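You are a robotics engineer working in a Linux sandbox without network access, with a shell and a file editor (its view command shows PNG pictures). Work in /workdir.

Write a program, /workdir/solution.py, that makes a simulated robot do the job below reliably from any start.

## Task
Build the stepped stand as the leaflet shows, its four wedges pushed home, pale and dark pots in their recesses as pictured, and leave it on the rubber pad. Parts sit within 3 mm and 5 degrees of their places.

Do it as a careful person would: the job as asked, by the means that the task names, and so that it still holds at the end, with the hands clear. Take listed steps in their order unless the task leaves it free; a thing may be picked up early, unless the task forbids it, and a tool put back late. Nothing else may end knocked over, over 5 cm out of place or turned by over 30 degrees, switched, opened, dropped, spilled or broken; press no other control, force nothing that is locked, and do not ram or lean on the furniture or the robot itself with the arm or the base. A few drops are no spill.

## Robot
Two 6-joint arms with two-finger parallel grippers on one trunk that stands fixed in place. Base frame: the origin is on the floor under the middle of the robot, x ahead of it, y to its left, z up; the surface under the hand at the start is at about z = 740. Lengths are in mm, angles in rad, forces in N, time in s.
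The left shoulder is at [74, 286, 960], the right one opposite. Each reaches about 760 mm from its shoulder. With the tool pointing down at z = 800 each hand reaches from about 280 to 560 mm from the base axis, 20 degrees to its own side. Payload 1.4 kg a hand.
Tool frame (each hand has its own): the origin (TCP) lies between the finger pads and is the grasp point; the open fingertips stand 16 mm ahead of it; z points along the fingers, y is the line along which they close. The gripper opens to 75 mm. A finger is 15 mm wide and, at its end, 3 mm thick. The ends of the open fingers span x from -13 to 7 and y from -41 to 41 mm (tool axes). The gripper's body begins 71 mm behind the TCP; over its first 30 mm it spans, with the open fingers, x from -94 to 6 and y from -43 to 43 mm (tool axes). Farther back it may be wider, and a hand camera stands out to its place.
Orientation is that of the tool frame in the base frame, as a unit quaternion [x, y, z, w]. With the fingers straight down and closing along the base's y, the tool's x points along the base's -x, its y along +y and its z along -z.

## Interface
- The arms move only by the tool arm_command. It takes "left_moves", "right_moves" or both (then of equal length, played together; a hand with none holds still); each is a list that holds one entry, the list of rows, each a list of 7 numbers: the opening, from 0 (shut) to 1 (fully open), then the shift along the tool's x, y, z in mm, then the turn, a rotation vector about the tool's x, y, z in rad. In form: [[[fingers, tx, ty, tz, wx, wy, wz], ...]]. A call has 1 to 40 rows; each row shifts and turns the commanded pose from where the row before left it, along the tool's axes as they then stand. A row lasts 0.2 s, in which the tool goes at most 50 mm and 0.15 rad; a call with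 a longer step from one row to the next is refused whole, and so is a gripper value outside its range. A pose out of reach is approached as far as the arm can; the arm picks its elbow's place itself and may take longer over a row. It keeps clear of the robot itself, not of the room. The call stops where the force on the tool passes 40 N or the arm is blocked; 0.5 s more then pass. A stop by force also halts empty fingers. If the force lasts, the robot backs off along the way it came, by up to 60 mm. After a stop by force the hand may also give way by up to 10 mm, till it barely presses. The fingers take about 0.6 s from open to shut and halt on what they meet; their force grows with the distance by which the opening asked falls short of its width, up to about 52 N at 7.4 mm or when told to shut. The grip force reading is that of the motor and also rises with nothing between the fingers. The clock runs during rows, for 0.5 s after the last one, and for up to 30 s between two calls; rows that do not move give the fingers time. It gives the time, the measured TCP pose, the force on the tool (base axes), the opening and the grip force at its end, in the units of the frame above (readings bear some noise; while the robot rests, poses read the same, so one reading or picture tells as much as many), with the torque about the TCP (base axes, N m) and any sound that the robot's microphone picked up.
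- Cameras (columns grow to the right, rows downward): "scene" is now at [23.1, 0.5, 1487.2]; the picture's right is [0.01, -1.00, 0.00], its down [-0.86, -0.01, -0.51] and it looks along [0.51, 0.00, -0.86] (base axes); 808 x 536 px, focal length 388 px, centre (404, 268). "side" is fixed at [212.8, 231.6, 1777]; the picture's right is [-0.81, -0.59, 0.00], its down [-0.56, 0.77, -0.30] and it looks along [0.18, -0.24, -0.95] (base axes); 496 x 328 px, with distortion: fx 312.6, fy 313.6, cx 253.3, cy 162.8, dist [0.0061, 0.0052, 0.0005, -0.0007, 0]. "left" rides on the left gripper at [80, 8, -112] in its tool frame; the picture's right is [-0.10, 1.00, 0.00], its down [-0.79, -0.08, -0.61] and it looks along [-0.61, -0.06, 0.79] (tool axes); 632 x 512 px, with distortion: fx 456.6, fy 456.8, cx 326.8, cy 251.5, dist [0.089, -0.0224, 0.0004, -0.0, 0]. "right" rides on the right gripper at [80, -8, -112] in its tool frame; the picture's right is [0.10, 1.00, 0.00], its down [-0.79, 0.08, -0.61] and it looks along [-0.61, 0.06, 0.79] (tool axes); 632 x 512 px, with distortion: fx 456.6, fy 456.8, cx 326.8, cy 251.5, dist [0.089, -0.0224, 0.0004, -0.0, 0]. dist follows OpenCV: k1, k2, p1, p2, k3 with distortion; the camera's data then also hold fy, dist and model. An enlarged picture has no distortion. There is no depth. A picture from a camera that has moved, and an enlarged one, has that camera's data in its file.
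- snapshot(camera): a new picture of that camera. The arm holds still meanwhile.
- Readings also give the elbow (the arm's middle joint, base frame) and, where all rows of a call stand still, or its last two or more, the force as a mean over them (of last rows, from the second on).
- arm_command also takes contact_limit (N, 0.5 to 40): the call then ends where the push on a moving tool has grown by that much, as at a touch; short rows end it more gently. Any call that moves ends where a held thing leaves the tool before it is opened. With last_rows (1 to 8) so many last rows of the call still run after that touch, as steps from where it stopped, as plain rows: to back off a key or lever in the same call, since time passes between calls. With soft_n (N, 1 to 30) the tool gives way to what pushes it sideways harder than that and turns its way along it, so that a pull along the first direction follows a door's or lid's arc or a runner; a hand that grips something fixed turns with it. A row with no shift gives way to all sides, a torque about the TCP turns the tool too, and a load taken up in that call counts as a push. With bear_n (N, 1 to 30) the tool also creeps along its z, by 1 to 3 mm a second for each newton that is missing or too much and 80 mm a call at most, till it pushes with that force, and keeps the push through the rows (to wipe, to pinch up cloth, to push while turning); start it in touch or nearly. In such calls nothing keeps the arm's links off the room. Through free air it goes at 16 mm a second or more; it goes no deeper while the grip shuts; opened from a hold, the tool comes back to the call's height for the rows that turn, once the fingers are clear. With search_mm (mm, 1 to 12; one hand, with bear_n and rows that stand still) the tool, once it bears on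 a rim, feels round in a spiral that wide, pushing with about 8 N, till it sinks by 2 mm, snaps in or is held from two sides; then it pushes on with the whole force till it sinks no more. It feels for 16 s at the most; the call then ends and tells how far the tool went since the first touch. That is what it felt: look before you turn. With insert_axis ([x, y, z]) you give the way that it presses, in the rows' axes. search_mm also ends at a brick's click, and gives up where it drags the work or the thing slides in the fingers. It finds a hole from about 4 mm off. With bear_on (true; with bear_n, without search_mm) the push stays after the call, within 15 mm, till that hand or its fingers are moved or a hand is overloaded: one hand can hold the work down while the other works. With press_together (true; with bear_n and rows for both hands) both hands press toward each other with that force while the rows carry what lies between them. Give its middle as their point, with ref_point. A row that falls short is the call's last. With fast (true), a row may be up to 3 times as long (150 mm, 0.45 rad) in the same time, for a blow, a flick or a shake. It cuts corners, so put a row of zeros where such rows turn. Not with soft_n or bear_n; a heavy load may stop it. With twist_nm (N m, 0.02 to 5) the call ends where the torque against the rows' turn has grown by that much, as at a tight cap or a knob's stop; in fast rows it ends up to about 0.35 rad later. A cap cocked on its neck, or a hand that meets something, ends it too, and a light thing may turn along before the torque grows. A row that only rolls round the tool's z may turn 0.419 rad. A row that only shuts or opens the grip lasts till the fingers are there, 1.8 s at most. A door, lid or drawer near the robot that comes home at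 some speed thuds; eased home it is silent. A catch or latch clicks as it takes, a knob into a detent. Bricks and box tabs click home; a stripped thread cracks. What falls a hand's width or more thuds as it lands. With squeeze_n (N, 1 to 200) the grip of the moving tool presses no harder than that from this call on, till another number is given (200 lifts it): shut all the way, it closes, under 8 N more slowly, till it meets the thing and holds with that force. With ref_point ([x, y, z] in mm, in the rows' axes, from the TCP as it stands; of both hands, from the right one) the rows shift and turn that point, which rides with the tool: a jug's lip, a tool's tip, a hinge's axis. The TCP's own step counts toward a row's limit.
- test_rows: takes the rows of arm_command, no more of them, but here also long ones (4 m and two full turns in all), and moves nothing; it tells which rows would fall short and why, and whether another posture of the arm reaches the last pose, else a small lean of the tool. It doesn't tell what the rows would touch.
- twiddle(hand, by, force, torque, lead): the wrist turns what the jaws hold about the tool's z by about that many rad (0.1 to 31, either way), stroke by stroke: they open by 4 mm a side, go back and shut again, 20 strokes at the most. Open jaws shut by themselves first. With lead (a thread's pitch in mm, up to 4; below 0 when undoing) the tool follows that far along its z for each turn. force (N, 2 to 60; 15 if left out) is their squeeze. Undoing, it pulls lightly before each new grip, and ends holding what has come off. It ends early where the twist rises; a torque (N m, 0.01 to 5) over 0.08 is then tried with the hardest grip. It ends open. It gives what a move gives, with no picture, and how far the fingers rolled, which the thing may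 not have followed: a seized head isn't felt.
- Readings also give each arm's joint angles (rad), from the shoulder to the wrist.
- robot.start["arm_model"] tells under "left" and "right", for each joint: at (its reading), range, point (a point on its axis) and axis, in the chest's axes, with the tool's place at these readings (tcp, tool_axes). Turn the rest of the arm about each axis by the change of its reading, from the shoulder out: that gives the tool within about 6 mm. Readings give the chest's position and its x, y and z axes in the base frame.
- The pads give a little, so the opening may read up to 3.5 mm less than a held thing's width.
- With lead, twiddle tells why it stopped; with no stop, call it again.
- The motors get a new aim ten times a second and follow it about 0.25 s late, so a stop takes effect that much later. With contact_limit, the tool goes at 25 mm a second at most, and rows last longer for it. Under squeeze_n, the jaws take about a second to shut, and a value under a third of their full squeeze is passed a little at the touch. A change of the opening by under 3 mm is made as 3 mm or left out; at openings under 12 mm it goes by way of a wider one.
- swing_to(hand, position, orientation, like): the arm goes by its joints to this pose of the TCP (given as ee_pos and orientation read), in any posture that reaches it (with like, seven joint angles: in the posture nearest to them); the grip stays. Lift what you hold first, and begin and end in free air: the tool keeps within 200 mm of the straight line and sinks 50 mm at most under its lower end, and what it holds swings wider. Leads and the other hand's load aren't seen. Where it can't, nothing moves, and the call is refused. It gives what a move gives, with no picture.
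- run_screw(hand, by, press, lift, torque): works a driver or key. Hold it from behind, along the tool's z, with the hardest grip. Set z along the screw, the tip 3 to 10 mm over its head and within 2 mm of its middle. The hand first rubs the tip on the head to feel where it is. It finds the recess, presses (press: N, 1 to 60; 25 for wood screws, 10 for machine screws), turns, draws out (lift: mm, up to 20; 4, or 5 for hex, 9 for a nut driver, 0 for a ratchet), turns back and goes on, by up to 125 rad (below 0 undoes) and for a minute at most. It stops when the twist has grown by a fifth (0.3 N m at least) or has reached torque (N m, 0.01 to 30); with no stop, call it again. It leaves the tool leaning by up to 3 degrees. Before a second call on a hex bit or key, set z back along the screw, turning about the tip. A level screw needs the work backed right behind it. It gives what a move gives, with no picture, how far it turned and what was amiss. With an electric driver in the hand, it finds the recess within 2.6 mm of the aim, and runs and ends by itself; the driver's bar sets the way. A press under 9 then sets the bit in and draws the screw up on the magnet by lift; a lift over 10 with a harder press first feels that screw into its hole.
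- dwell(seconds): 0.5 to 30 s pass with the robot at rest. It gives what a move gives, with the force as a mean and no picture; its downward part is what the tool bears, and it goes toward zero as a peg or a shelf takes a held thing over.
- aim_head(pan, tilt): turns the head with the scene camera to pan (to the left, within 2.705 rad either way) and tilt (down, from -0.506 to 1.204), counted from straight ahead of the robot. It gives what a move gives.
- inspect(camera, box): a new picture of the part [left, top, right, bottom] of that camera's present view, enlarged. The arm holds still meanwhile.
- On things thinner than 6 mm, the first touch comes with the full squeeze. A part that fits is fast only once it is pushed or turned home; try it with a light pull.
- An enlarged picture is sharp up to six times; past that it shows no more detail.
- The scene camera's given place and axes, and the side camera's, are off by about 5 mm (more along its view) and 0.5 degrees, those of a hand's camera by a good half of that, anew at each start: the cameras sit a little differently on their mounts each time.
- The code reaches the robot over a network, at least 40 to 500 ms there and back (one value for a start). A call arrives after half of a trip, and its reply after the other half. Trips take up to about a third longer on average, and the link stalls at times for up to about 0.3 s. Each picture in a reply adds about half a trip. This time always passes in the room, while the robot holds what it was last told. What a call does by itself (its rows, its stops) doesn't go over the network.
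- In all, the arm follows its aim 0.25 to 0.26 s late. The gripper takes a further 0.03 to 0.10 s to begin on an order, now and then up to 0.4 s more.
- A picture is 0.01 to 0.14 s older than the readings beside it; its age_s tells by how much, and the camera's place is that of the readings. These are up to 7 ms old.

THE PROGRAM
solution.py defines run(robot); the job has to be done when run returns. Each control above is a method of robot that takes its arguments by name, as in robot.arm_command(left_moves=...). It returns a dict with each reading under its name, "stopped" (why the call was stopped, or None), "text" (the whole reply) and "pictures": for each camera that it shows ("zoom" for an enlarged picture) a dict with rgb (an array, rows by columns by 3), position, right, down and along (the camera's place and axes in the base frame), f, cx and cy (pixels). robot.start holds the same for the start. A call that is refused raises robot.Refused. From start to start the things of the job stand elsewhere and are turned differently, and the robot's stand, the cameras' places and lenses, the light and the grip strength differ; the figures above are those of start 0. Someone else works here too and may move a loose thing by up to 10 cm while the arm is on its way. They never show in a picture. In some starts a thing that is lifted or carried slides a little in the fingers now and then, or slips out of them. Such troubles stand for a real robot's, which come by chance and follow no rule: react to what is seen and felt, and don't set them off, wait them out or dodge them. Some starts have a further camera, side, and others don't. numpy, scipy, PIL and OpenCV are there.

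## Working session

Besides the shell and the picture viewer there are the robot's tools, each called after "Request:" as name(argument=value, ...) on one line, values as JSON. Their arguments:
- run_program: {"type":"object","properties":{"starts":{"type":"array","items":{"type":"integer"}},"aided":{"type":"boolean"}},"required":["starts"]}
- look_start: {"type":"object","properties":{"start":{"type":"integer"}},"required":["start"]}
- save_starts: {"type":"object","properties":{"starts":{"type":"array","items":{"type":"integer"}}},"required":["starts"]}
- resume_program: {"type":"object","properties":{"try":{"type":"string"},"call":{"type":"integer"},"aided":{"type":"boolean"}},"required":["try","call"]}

Start 0 reads:
t: 0.0
left_ee_pos: [270.3, 44.2, 954.7]
left_orientation: [0.001, 1.0, 0.0, 0.003]
left_ft_force: [-0.4, -0.2, -0.1]
left_ft_torque: [-0.01, 0.0, -0.01]
left_opening: 74.9
left_finger_force: 0.1
left_joint angles: [0.791, 0.339, 0.0, 1.527, 1.271, 1.574, 0.789]
left_elbow: [136.1, 223.0, 1209.0]
right_ee_pos: [330.0, -217.2, 991.1]
right_orientation: [0.001, 1.0, 0.002, 0.0]
right_ft_force: [-0.2, -0.1, 0.1]
right_ft_torque: [0.0, -0.01, 0.02]
right_opening: 74.9
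right_finger_force: 0.0
right_joint angles: [0.257, 0.201, 0.0, 1.56, 1.379, 1.567, 0.258]
right_elbow: [130.0, -281.9, 1219.0]
chest position: [0.0, -0.1, 960.1]
chest axes: [[1.0, -0.0002, 0.0], [0.0002, 1.0, 0.0], [0.0, 0.0, 1.0]]
head pan, tilt: [0.007, 1.037]
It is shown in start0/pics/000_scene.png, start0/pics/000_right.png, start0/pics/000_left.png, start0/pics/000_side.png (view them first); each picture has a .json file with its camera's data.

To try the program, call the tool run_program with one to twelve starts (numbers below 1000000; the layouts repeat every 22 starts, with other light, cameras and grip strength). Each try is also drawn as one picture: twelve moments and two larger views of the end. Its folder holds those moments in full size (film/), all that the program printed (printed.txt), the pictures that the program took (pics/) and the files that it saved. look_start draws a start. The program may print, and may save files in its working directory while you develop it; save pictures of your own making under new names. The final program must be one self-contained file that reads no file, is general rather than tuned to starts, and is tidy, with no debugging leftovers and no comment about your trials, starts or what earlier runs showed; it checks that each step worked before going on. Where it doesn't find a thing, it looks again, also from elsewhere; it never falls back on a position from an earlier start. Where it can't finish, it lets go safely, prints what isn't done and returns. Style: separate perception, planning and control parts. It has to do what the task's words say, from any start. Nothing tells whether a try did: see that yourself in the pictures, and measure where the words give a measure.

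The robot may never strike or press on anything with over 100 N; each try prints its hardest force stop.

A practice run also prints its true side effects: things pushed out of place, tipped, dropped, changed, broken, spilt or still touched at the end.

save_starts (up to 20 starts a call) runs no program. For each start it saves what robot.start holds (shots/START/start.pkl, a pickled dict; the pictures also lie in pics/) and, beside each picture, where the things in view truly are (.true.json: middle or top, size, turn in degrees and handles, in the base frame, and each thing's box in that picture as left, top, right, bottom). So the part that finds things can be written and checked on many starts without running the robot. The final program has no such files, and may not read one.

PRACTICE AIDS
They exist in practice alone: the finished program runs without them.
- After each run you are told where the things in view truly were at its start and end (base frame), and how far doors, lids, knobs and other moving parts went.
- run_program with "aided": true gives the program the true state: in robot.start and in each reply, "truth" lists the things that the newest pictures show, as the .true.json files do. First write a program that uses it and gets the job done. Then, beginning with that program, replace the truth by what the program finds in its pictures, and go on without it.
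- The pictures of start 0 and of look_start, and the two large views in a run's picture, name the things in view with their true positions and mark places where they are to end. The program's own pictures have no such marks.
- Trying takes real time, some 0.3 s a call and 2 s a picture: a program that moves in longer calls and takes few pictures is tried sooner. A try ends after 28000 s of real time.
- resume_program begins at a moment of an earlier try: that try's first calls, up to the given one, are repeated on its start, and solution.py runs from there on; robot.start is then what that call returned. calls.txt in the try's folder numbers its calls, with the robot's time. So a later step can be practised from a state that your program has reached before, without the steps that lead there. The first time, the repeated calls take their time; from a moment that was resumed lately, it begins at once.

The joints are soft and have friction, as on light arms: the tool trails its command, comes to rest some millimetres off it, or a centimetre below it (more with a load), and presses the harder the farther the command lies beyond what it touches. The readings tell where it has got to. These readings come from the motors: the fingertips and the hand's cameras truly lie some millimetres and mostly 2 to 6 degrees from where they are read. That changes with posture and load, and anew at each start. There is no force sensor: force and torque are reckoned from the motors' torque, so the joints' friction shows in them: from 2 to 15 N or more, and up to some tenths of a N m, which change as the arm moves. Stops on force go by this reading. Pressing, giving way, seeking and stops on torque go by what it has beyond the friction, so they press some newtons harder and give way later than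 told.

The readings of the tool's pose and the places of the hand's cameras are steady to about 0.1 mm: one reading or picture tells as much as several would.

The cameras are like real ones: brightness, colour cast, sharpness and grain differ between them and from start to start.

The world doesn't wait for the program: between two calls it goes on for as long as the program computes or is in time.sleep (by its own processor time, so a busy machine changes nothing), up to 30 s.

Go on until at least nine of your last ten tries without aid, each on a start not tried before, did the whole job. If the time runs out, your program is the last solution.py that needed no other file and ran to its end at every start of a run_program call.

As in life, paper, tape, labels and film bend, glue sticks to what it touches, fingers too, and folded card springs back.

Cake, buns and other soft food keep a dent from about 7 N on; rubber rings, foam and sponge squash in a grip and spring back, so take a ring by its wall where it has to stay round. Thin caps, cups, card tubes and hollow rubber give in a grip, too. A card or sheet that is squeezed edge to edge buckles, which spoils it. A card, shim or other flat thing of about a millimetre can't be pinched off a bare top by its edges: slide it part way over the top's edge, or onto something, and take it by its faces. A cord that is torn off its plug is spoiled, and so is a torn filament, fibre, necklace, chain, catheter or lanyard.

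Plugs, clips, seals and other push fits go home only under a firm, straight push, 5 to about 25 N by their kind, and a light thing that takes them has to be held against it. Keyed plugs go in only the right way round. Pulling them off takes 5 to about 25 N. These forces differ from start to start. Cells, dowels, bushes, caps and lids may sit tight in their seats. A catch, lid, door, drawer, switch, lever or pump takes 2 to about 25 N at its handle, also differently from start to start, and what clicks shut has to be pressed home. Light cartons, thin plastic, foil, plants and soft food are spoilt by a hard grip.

```bash
cd /workdir; ls -laR . | head -60; nproc; free -g; python3 -V; python3 -c "import numpy, scipy, cv2, PIL; print(numpy.__version__, scipy.__version__, cv2.__version__, PIL.__version__)"
```

```text
.:
total 16
drwxr-xr-x  4 agent agent 4096 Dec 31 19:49 .
drwxr-xr-x 22 root  root  4096 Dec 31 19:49 ..
drwxr-xr-x  2 agent agent 4096 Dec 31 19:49 pics
drwxr-xr-x  3 agent agent 4096 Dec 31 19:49 start0

./pics:
total 8
drwxr-xr-x 2 agent agent 4096 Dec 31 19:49 .
drwxr-xr-x 4 agent agent 4096 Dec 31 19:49 ..

./start0:
total 12
drwxr-xr-x 3 agent agent 4096 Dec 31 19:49 .
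drwxr-xr-x 4 agent agent 4096 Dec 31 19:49 ..
drwxr-xr-x 2 agent agent 4096 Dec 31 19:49 pics

./start0/pics:
total 1556
drwxr-xr-x 2 agent agent   4096 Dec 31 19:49 .
drwxr-xr-x 3 agent agent   4096 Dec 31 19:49 ..
-rw-r--r-- 1 agent agent    271 Jan  1  1970 000_left.json
-rw-r--r-- 1 agent agent 446743 Jan  1  1970 000_left.png
-rw-r--r-- 1 agent agent    272 Jan  1  1970 000_right.json
-rw-r--r-- 1 agent agent 353079 Jan  1  1970 000_right.png
-rw-r--r-- 1 agent agent    189 Jan  1  1970 000_scene.json
-rw-r--r-- 1 agent agent 523292 Jan  1  1970 000_scene.png
-rw-r--r-- 1 agent agent    274 Jan  1  1970 000_side.json
-rw-r--r-- 1 agent agent 235230 Jan  1  1970 000_side.png
2
               total        used        free      shared  buff/cache   available
Mem:               3           0           3           0           0           3
Swap:              0           0           0
Python 3.13.15
2.3.5 1.16.1 4.12.0 12.3.0
```

View /workdir/start0/pics/000_scene.png

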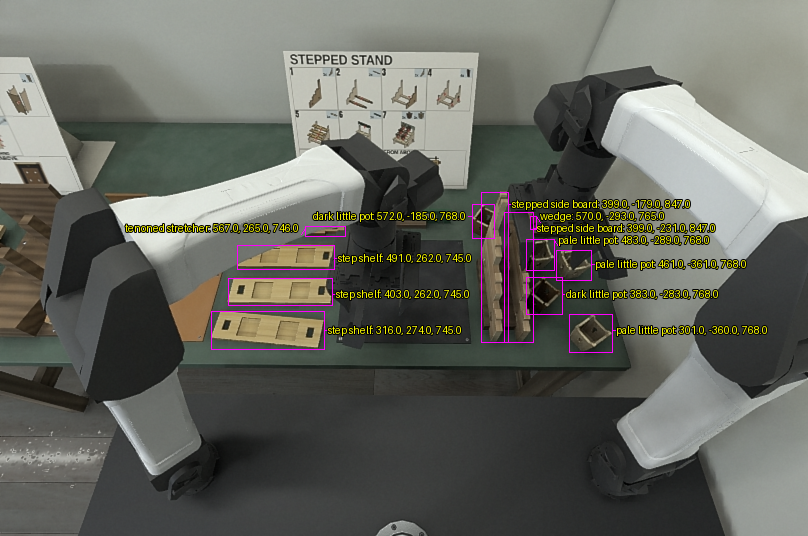

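View /workdir/start0/pics/000_right.png

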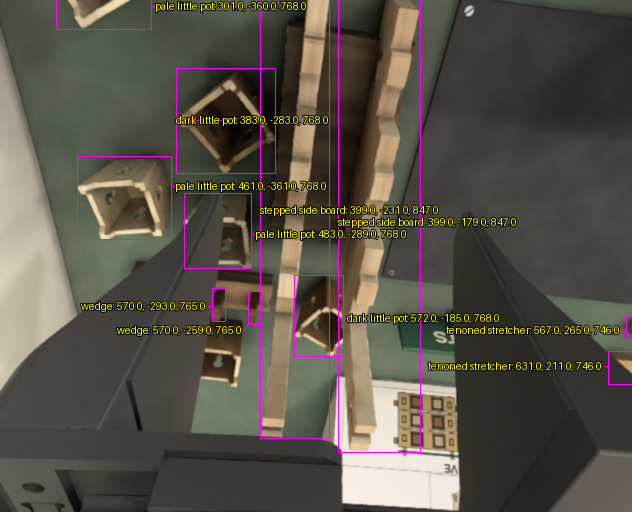

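View /workdir/start0/pics/000_left.png

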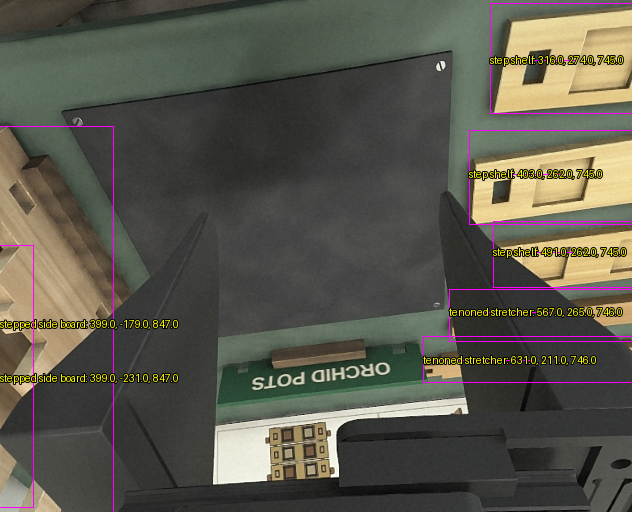

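View /workdir/start0/pics/000_side.png

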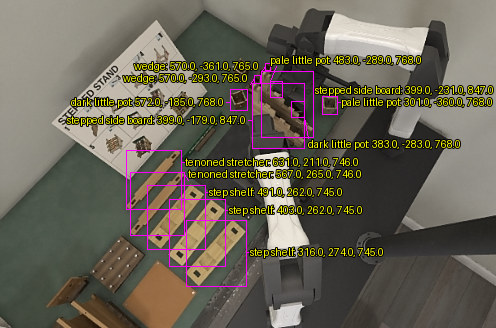

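Request:
save_starts(starts=[0,1,2,3,4,5,6,7,8,9,10,11,12,13,14,15,16,17,18,19])

```text
shots/0: start.pkl, pics/000_scene.true.json, pics/000_right.true.json, pics/000_left.true.json, pics/000_side.true.json
shots/1: start.pkl, pics/000_scene.true.json, pics/000_right.true.json, pics/000_left.true.json, pics/000_side.true.json
shots/2: start.pkl, pics/000_scene.true.json, pics/000_right.true.json, pics/000_left.true.json, pics/000_side.true.json
shots/3: start.pkl, pics/000_scene.true.json, pics/000_right.true.json, pics/000_left.true.json, pics/000_side.true.json
shots/4: start.pkl, pics/000_scene.true.json, pics/000_right.true.json, pics/000_left.true.json, pics/000_side.true.json
shots/5: start.pkl, pics/000_scene.true.json, pics/000_right.true.json, pics/000_left.true.json, pics/000_side.true.json
shots/6: start.pkl, pics/000_scene.true.json, pics/000_right.true.json, pics/000_left.true.json, pics/000_side.true.json
shots/7: start.pkl, pics/000_scene.true.json, pics/000_right.true.json, pics/000_left.true.json, pics/000_side.true.json
shots/8: start.pkl, pics/000_scene.true.json, pics/000_right.true.json, pics/000_left.true.json, pics/000_side.true.json
shots/9: start.pkl, pics/000_scene.true.json, pics/000_right.true.json, pics/000_left.true.json, pics/000_side.true.json
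shots/10: start.pkl, pics/000_scene.true.json, pics/000_right.true.json, pics/000_left.true.json, pics/000_side.true.json
shots/11: start.pkl, pics/000_scene.true.json, pics/000_right.true.json, pics/000_left.true.json, pics/000_side.true.json
shots/12: start.pkl, pics/000_scene.true.json, pics/000_right.true.json, pics/000_left.true.json, pics/000_side.true.json
shots/13: start.pkl, pics/000_scene.true.json, pics/000_right.true.json, pics/000_left.true.json, pics/000_side.true.json
shots/14: start.pkl, pics/000_scene.true.json, pics/000_right.true.json, pics/000_left.true.json, pics/000_side.true.json
shots/15: start.pkl, pics/000_scene.true.json, pics/000_right.true.json, pics/000_left.true.json, pics/000_side.true.json
shots/16: start.pkl, pics/000_scene.true.json, pics/000_right.true.json, pics/000_left.true.json, pics/000_side.true.json
shots/17: start.pkl, pics/000_scene.true.json, pics/000_right.true.json, pics/000_left.true.json, pics/000_side.true.json
shots/18: start.pkl, pics/000_scene.true.json, pics/000_right.true.json, pics/000_left.true.json, pics/000_side.true.json
shots/19: start.pkl, pics/000_scene.true.json, pics/000_right.true.json, pics/000_left.true.json, pics/000_side.true.json
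```

```bash
cd /workdir; cat start0/pics/*.json; ls -R | head -50
```

```text
{"position": [189.9, 51.9, 1065.5], "right": [0.0973, 0.9952, 0.0002], "down": [0.7845, -0.0767, 0.6152], "along": [0.6123, -0.0597, -0.7884], "f": 456.6, "cx": 326.8, "cy": 251.5, "fy": 456.8, "dist": [0.089, -0.0224, 0.0004, -0.0, 0], "model": "radial", "age_s": 0.133}{"position": [251.2, -224.4, 1101.8], "right": [-0.0962, 0.9953, 0.0044], "down": [0.7878, 0.0734, 0.6115], "along": [0.6083, 0.0623, -0.7913], "f": 456.6, "cx": 326.8, "cy": 251.5, "fy": 456.8, "dist": [0.089, -0.0224, 0.0004, -0.0, 0], "model": "radial", "age_s": 0.115}{"position": [23.1, 0.5, 1487.2], "right": [0.0068, -1.0, 0.0], "down": [-0.861, -0.0058, -0.5085], "along": [0.5085, 0.0034, -0.8611], "f": 387.8, "cx": 404.0, "cy": 268.0, "age_s": 0.126}{"position": [212.8, 231.6, 1777.0], "right": [-0.8076, -0.5898, 0.0], "down": [-0.5626, 0.7704, -0.3001], "along": [0.177, -0.2423, -0.9539], "f": 312.6, "cx": 253.3, "cy": 162.8, "fy": 313.6, "dist": [0.0061, 0.0052, 0.0005, -0.0007, 0], "model": "radial", "age_s": 0.124}.:
pics
shots
start0

./pics:

./shots:
0
1
10
11
12
13
14
15
16
17
18
19
2
3
4
5
6
7
8
9

./shots/0:
pics
start.pkl

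./shots/0/pics:
000_left.json
000_left.png
000_left.true.json
000_right.json
000_right.png
000_right.true.json
000_scene.json
000_scene.png
000_scene.true.json
000_side.json
000_side.png
000_side.true.json

./shots/1:
pics
start.pkl
```

```bash
cd /workdir; cat shots/0/pics/000_scene.true.json; echo; cat shots/0/pics/000_side.true.json; echo; python3 -c "
import pickle
d=pickle.load(open('shots/0/start.pkl','rb'))
for k,v in d.items():
    if k=='pictures':
        for c,p in v.items(): print(c,{a:(b if a!='rgb' else b.shape) for a,b in p.items()})
    else: print(k,repr(v))
"
```

```text
{"time_s": 0.0, "things": [{"name": "rubber pad", "top": [415.0, 0.0, 744.0], "size": [270.0, 250.0], "yaw": -90.0}, {"name": "stepped side board", "centre": [399.0, -179.0, 847.0], "size": [211.0, 205.0, 12.0], "yaw": 0.0, "tilt": 90, "foot_top_z": [745.0, 950.0], "box": [481, 192, 508, 342]}, {"name": "stepped side board", "centre": [399.0, -231.0, 847.0], "size": [211.0, 205.0, 12.0], "yaw": 0.0, "tilt": 90, "foot_top_z": [745.0, 950.0], "box": [504, 212, 533, 342]}, {"name": "tenoned stretcher", "centre": [567.0, 265.0, 746.0], "size": [248.0, 32.0, 12.0], "yaw": -90.0, "tilt": 0, "foot_top_z": [740.0, 752.0], "box": [305, 226, 345, 236]}, {"name": "tenoned stretcher", "centre": [631.0, 211.0, 746.0], "size": [248.0, 32.0, 12.0], "yaw": -91.0, "tilt": 0, "foot_top_z": [740.0, 752.0]}, {"name": "wedge", "centre": [570.0, -259.0, 765.0], "size": [20.0, 7.0, 40.0], "yaw": 0.0, "tilt": 0, "foot_top_z": [745.0, 785.0]}, {"name": "wedge", "centre": [570.0, -293.0, 765.0], "size": [20.0, 7.0, 40.0], "yaw": 0.0, "tilt": 0, "foot_top_z": [745.0, 785.0], "box": [530, 216, 536, 229]}, {"name": "wedge", "centre": [570.0, -361.0, 765.0], "size": [20.0, 7.0, 40.0], "yaw": 0.0, "tilt": 0, "foot_top_z":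 [745.0, 785.0]}, {"name": "step shelf", "centre": [316.0, 274.0, 745.0], "size": [216.0, 58.0, 10.0], "yaw": -95.0, "tilt": 0, "foot_top_z": [740.0, 750.0], "box": [211, 311, 324, 349]}, {"name": "pale little pot", "centre": [301.0, -360.0, 768.0], "size": [48.0, 48.0, 55.0], "yaw": 123.0, "tilt": 0, "foot_top_z": [740.0, 795.0], "box": [569, 314, 612, 352]}, {"name": "dark little pot", "centre": [572.0, -185.0, 768.0], "size": [48.0, 48.0, 55.0], "yaw": -32.0, "tilt": 0, "foot_top_z": [740.0, 795.0], "box": [472, 204, 494, 238]}, {"name": "step shelf", "centre": [403.0, 262.0, 745.0], "size": [216.0, 58.0, 10.0], "yaw": -90.0, "tilt": 0, "foot_top_z": [740.0, 750.0], "box": [228, 278, 332, 305]}, {"name": "dark little pot", "centre": [383.0, -283.0, 768.0], "size": [48.0, 48.0, 55.0], "yaw": 42.0, "tilt": 0, "foot_top_z": [740.0, 795.0], "box": [526, 277, 562, 314]}, {"name": "pale little pot", "centre": [461.0, -361.0, 768.0], "size": [48.0, 48.0, 55.0], "yaw": -78.0, "tilt": 0, "foot_top_z": [740.0, 795.0], "box": [556, 250, 591, 280]}, {"name": "step shelf", "centre": [491.0, 262.0, 745.0], "size": [216.0, 58.0, 10.0], "yaw": -90.0, "tilt": 0, "foot_top_z": [740.0, 750.0], "box": [237, 245, 334, 269]}, {"name": "pale little pot", "centre": [483.0, -289.0, 768.0], "size": [48.0, 48.0, 55.0], "yaw": 7.0, "tilt": 0, "foot_top_z": [740.0, 795.0], "box": [526, 239, 554, 270]}]}
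{"time_s": 0.0, "things": [{"name": "rubber pad", "top": [415.0, 0.0, 744.0], "size": [270.0, 250.0], "yaw": -90.0}, {"name": "stepped side board", "centre": [399.0, -179.0, 847.0], "size": [211.0, 205.0, 12.0], "yaw": 0.0, "tilt": 90, "foot_top_z": [745.0, 950.0], "box": [252, 83, 304, 148]}, {"name": "stepped side board", "centre": [399.0, -231.0, 847.0], "size": [211.0, 205.0, 12.0], "yaw": 0.0, "tilt": 90, "foot_top_z": [745.0, 950.0], "box": [261, 71, 313, 137]}, {"name": "tenoned stretcher", "centre": [567.0, 265.0, 746.0], "size": [248.0, 32.0, 12.0], "yaw": -90.0, "tilt": 0, "foot_top_z": [740.0, 752.0], "box": [130, 172, 184, 235]}, {"name": "tenoned stretcher", "centre": [631.0, 211.0, 746.0], "size": [248.0, 32.0, 12.0], "yaw": -91.0, "tilt": 0, "foot_top_z": [740.0, 752.0], "box": [126, 150, 181, 209]}, {"name": "wedge", "centre": [570.0, -259.0, 765.0], "size": [20.0, 7.0, 40.0], "yaw": 0.0, "tilt": 0, "foot_top_z": [745.0, 785.0]}, {"name": "wedge", "centre": [570.0, -293.0, 765.0], "size": [20.0, 7.0, 40.0], "yaw": 0.0, "tilt": 0, "foot_top_z": [745.0, 785.0], "box": [254, 75, 260, 83]}, {"name": "wedge", "centre": [570.0, -361.0, 765.0], "size": [20.0, 7.0, 40.0], "yaw": 0.0, "tilt": 0, "foot_top_z": [745.0, 785.0], "box": [265, 63, 270, 70]}, {"name": "step shelf", "centre": [316.0, 274.0, 745.0], "size": [216.0, 58.0, 10.0], "yaw": -95.0, "tilt": 0, "foot_top_z": [740.0, 750.0], "box": [186, 220, 246, 286]}, {"name": "pale little pot", "centre": [301.0, -360.0, 768.0], "size": [48.0, 48.0, 55.0], "yaw": 123.0, "tilt": 0, "foot_top_z": [740.0, 795.0], "box": [322, 96, 337, 114]}, {"name": "dark little pot", "centre": [572.0, -185.0, 768.0], "size": [48.0, 48.0, 55.0], "yaw": -32.0, "tilt": 0, "foot_top_z": [740.0, 795.0], "box": [230, 89, 247, 110]}, {"name":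 "step shelf", "centre": [403.0, 262.0, 745.0], "size": [216.0, 58.0, 10.0], "yaw": -90.0, "tilt": 0, "foot_top_z": [740.0, 750.0], "box": [169, 199, 225, 266]}, {"name": "dark little pot", "centre": [383.0, -283.0, 768.0], "size": [48.0, 48.0, 55.0], "yaw": 42.0, "tilt": 0, "foot_top_z": [740.0, 795.0], "box": [291, 101, 304, 117]}, {"name": "pale little pot", "centre": [461.0, -361.0, 768.0], "size": [48.0, 48.0, 55.0], "yaw": -78.0, "tilt": 0, "foot_top_z": [740.0, 795.0]}, {"name": "step shelf", "centre": [491.0, 262.0, 745.0], "size": [216.0, 58.0, 10.0], "yaw": -90.0, "tilt": 0, "foot_top_z": [740.0, 750.0], "box": [147, 185, 205, 249]}, {"name": "pale little pot", "centre": [483.0, -289.0, 768.0], "size": [48.0, 48.0, 55.0], "yaw": 7.0, "tilt": 0, "foot_top_z": [740.0, 795.0], "box": [270, 81, 282, 97]}]}
stopped None
text 't: 0.0\nleft_ee_pos: [270.3, 44.2, 954.7]\nleft_orientation: [0.001, 1.0, 0.0, 0.003]\nleft_ft_force: [-0.4, -0.2, -0.1]\nleft_ft_torque: [-0.01, 0.0, -0.01]\nleft_opening: 74.9\nleft_finger_force: 0.1\nleft_joint angles: [0.791, 0.339, 0.0, 1.527, 1.271, 1.574, 0.789]\nleft_elbow: [136.1, 223.0, 1209.0]\nright_ee_pos: [330.0, -217.2, 991.1]\nright_orientation: [0.001, 1.0, 0.002, 0.0]\nright_ft_force: [-0.2, -0.1, 0.1]\nright_ft_torque: [0.0, -0.01, 0.02]\nright_opening: 74.9\nright_finger_force: 0.0\nright_joint angles: [0.257, 0.201, 0.0, 1.56, 1.379, 1.567, 0.258]\nright_elbow: [130.0, -281.9, 1219.0]\nchest position: [0.0, -0.1, 960.1]\nchest axes: [[1.0, -0.0002, 0.0], [0.0002, 1.0, 0.0], [0.0, 0.0, 1.0]]\nhead pan, tilt: [0.007, 1.037]'
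t 0.0
left_ee_pos [270.3, 44.2, 954.7]
left_orientation [0.001, 1.0, 0.0, 0.003]
left_ft_force [-0.4, -0.2, -0.1]
left_ft_torque [-0.01, 0.0, -0.01]
left_opening 74.9
left_finger_force 0.1
left_joint angles [0.791, 0.339, 0.0, 1.527, 1.271, 1.574, 0.789]
left_elbow [136.1, 223.0, 1209.0]
right_ee_pos [330.0, -217.2, 991.1]
right_orientation [0.001, 1.0, 0.002, 0.0]
right_ft_force [-0.2, -0.1, 0.1]
right_ft_torque [0.0, -0.01, 0.02]
right_opening 74.9
right_finger_force 0.0
right_joint angles [0.257, 0.201, 0.0, 1.56, 1.379, 1.567, 0.258]
right_elbow [130.0, -281.9, 1219.0]
chest position [0.0, -0.1, 960.1]
chest axes [[1.0, -0.0002, 0.0], [0.0002, 1.0, 0.0], [0.0, 0.0, 1.0]]
head pan, tilt [0.007, 1.037]
scene {'position': array([2.3100e+01, 5.0000e-01, 1.4872e+03]), 'right': array([ 0.0068, -1.    ,  0.    ]), 'down': array([-0.861 , -0.0058, -0.5085]), 'along': array([ 0.5085,  0.0034, -0.8611]), 'f': 387.8, 'cx': 404.0, 'cy': 268.0, 'age_s': 0.126, 'rgb': (536, 808, 3)}
right {'position': array([ 251.2, -224.4, 1101.8]), 'right': array([-0.0962,  0.9953,  0.0044]), 'down': array([0.7878, 0.0734, 0.6115]), 'along': array([ 0.6083,  0.0623, -0.7913]), 'f': 456.6, 'cx': 326.8, 'cy': 251.5, 'fy': 456.8, 'dist': array([ 0.089 , -0.0224,  0.0004, -0.    ,  0.    ]), 'model': 'radial', 'age_s': 0.115, 'rgb': (512, 632, 3)}
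left {'position': array([ 189.9,   51.9, 1065.5]), 'right': array([9.730e-02, 9.952e-01, 2.000e-04]), 'down': array([ 0.7845, -0.0767,  0.6152]), 'along': array([ 0.6123, -0.0597, -0.7884]), 'f': 456.6, 'cx': 326.8, 'cy': 251.5, 'fy': 456.8, 'dist': array([ 0.089 , -0.0224,  0.0004, -0.    ,  0.    ]), 'model': 'radial', 'age_s': 0.133, 'rgb': (512, 632, 3)}
side {'position': array([ 212.8,  231.6, 1777. ]), 'right': array([-0.8076, -0.5898,  0.    ]), 'down': array([-0.5626,  0.7704, -0.3001]), 'along': array([ 0.177 , -0.2423, -0.9539]), 'f': 312.6, 'cx': 253.3, 'cy': 162.8, 'fy': 313.6, 'dist': array([ 0.0061,  0.0052,  0.0005, -0.0007,  0.    ]), 'model': 'radial', 'age_s': 0.124, 'rgb': (328, 496, 3)}
arm_model {'left': {'at': [0.79011, 0.33859, 0.0, 1.52786, 1.2706, 1.57429, 0.78924], 'range': [[-2.58309, 3.01942], [-1.53589, 2.05949], [0.0, 0.0], [0.03491, 3.05433], [-1.53589, 1.53589], [0.03491, 3.10669], [-2.05949, 2.05949]], 'point': [[60.0, 300.0, -40.9], [74.1, 285.8, 0.0], [74.1, 285.8, 0.0], [135.8, 223.5, 249.0], [313.0, 44.6, 235.0], [341.1, 16.3, 161.2], [313.5, 44.3, 125.7]], 'axis': [[0.0, 0.0, -1.0], [0.7104, 0.7038, 0.0], [0.0, 0.0, 0.0], [0.7104, 0.7038, 0.0], [0.7104, 0.7038, 0.0], [0.7038, -0.7104, 0.0045], [-0.0057, 0.0007, 1.0]], 'slides': [False, False, False, False, False, False, False], 'tcp': [270.2, 44.3, -5.5], 'tool_axes': [[-1.0, 0.0008, -0.0057], [0.0008, 1.0, -0.0007], [0.0057, -0.0007, -1.0]]}, 'right': {'at': [0.25639, 0.20071, 0.0, 1.56015, 1.37951, 1.56696, 0.25848], 'range': [[-2.58309, 3.01942], [-1.53589, 2.05949], [0.0, 0.0], [0.03491, 3.05433], [-1.53589, 1.53589], [0.03491, 3.10669], [-2.05949, 2.05949]], 'point': [[60.0, -300.0, -40.9], [79.3, -294.9, 0.0], [79.3, -294.9, 0.0], [130.3, -281.6, 258.7], [373.9, -217.7, 271.3],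 [412.2, -207.6, 197.4], [374.0, -217.5, 162.0]], 'axis': [[0.0, 0.0, 1.0], [-0.2536, 0.9673, 0.0], [0.0, 0.0, 0.0], [-0.2536, 0.9673, 0.0], [-0.2536, 0.9673, 0.0], [-0.9673, -0.2536, -0.0012], [0.0002, 0.004, -1.0]], 'slides': [False, False, False, False, False, False, False], 'tcp': [330.1, -216.9, 31.0], 'tool_axes': [[-1.0, 0.002, -0.0002], [0.002, 1.0, 0.004], [0.0002, 0.004, -1.0]]}}
```

```bash
cd /workdir; python3 -c "
from PIL import Image
ims=[Image.open(f'shots/{i}/pics/000_scene.png').convert('RGB') for i in range(20)]
print([im.size for im in ims])
for k in range(0,20,6):
    W,H=808,400
    out=Image.new('RGB',(W*2,H*3))
    for j,im in enumerate(ims[k:k+6]):
        out.paste(im.crop((0,20,808,420)),((j%2)*W,(j//2)*H))
    out.save(f'pics/m{k}.png')
"
```

```text
[(808, 536), (808, 536), (808, 536), (808, 536), (808, 536), (808, 536), (808, 536), (808, 536), (808, 536), (808, 536), (808, 536), (808, 536), (808, 536), (808, 536), (808, 536), (808, 536), (808, 536), (808, 536), (808, 536), (808, 536)]
```

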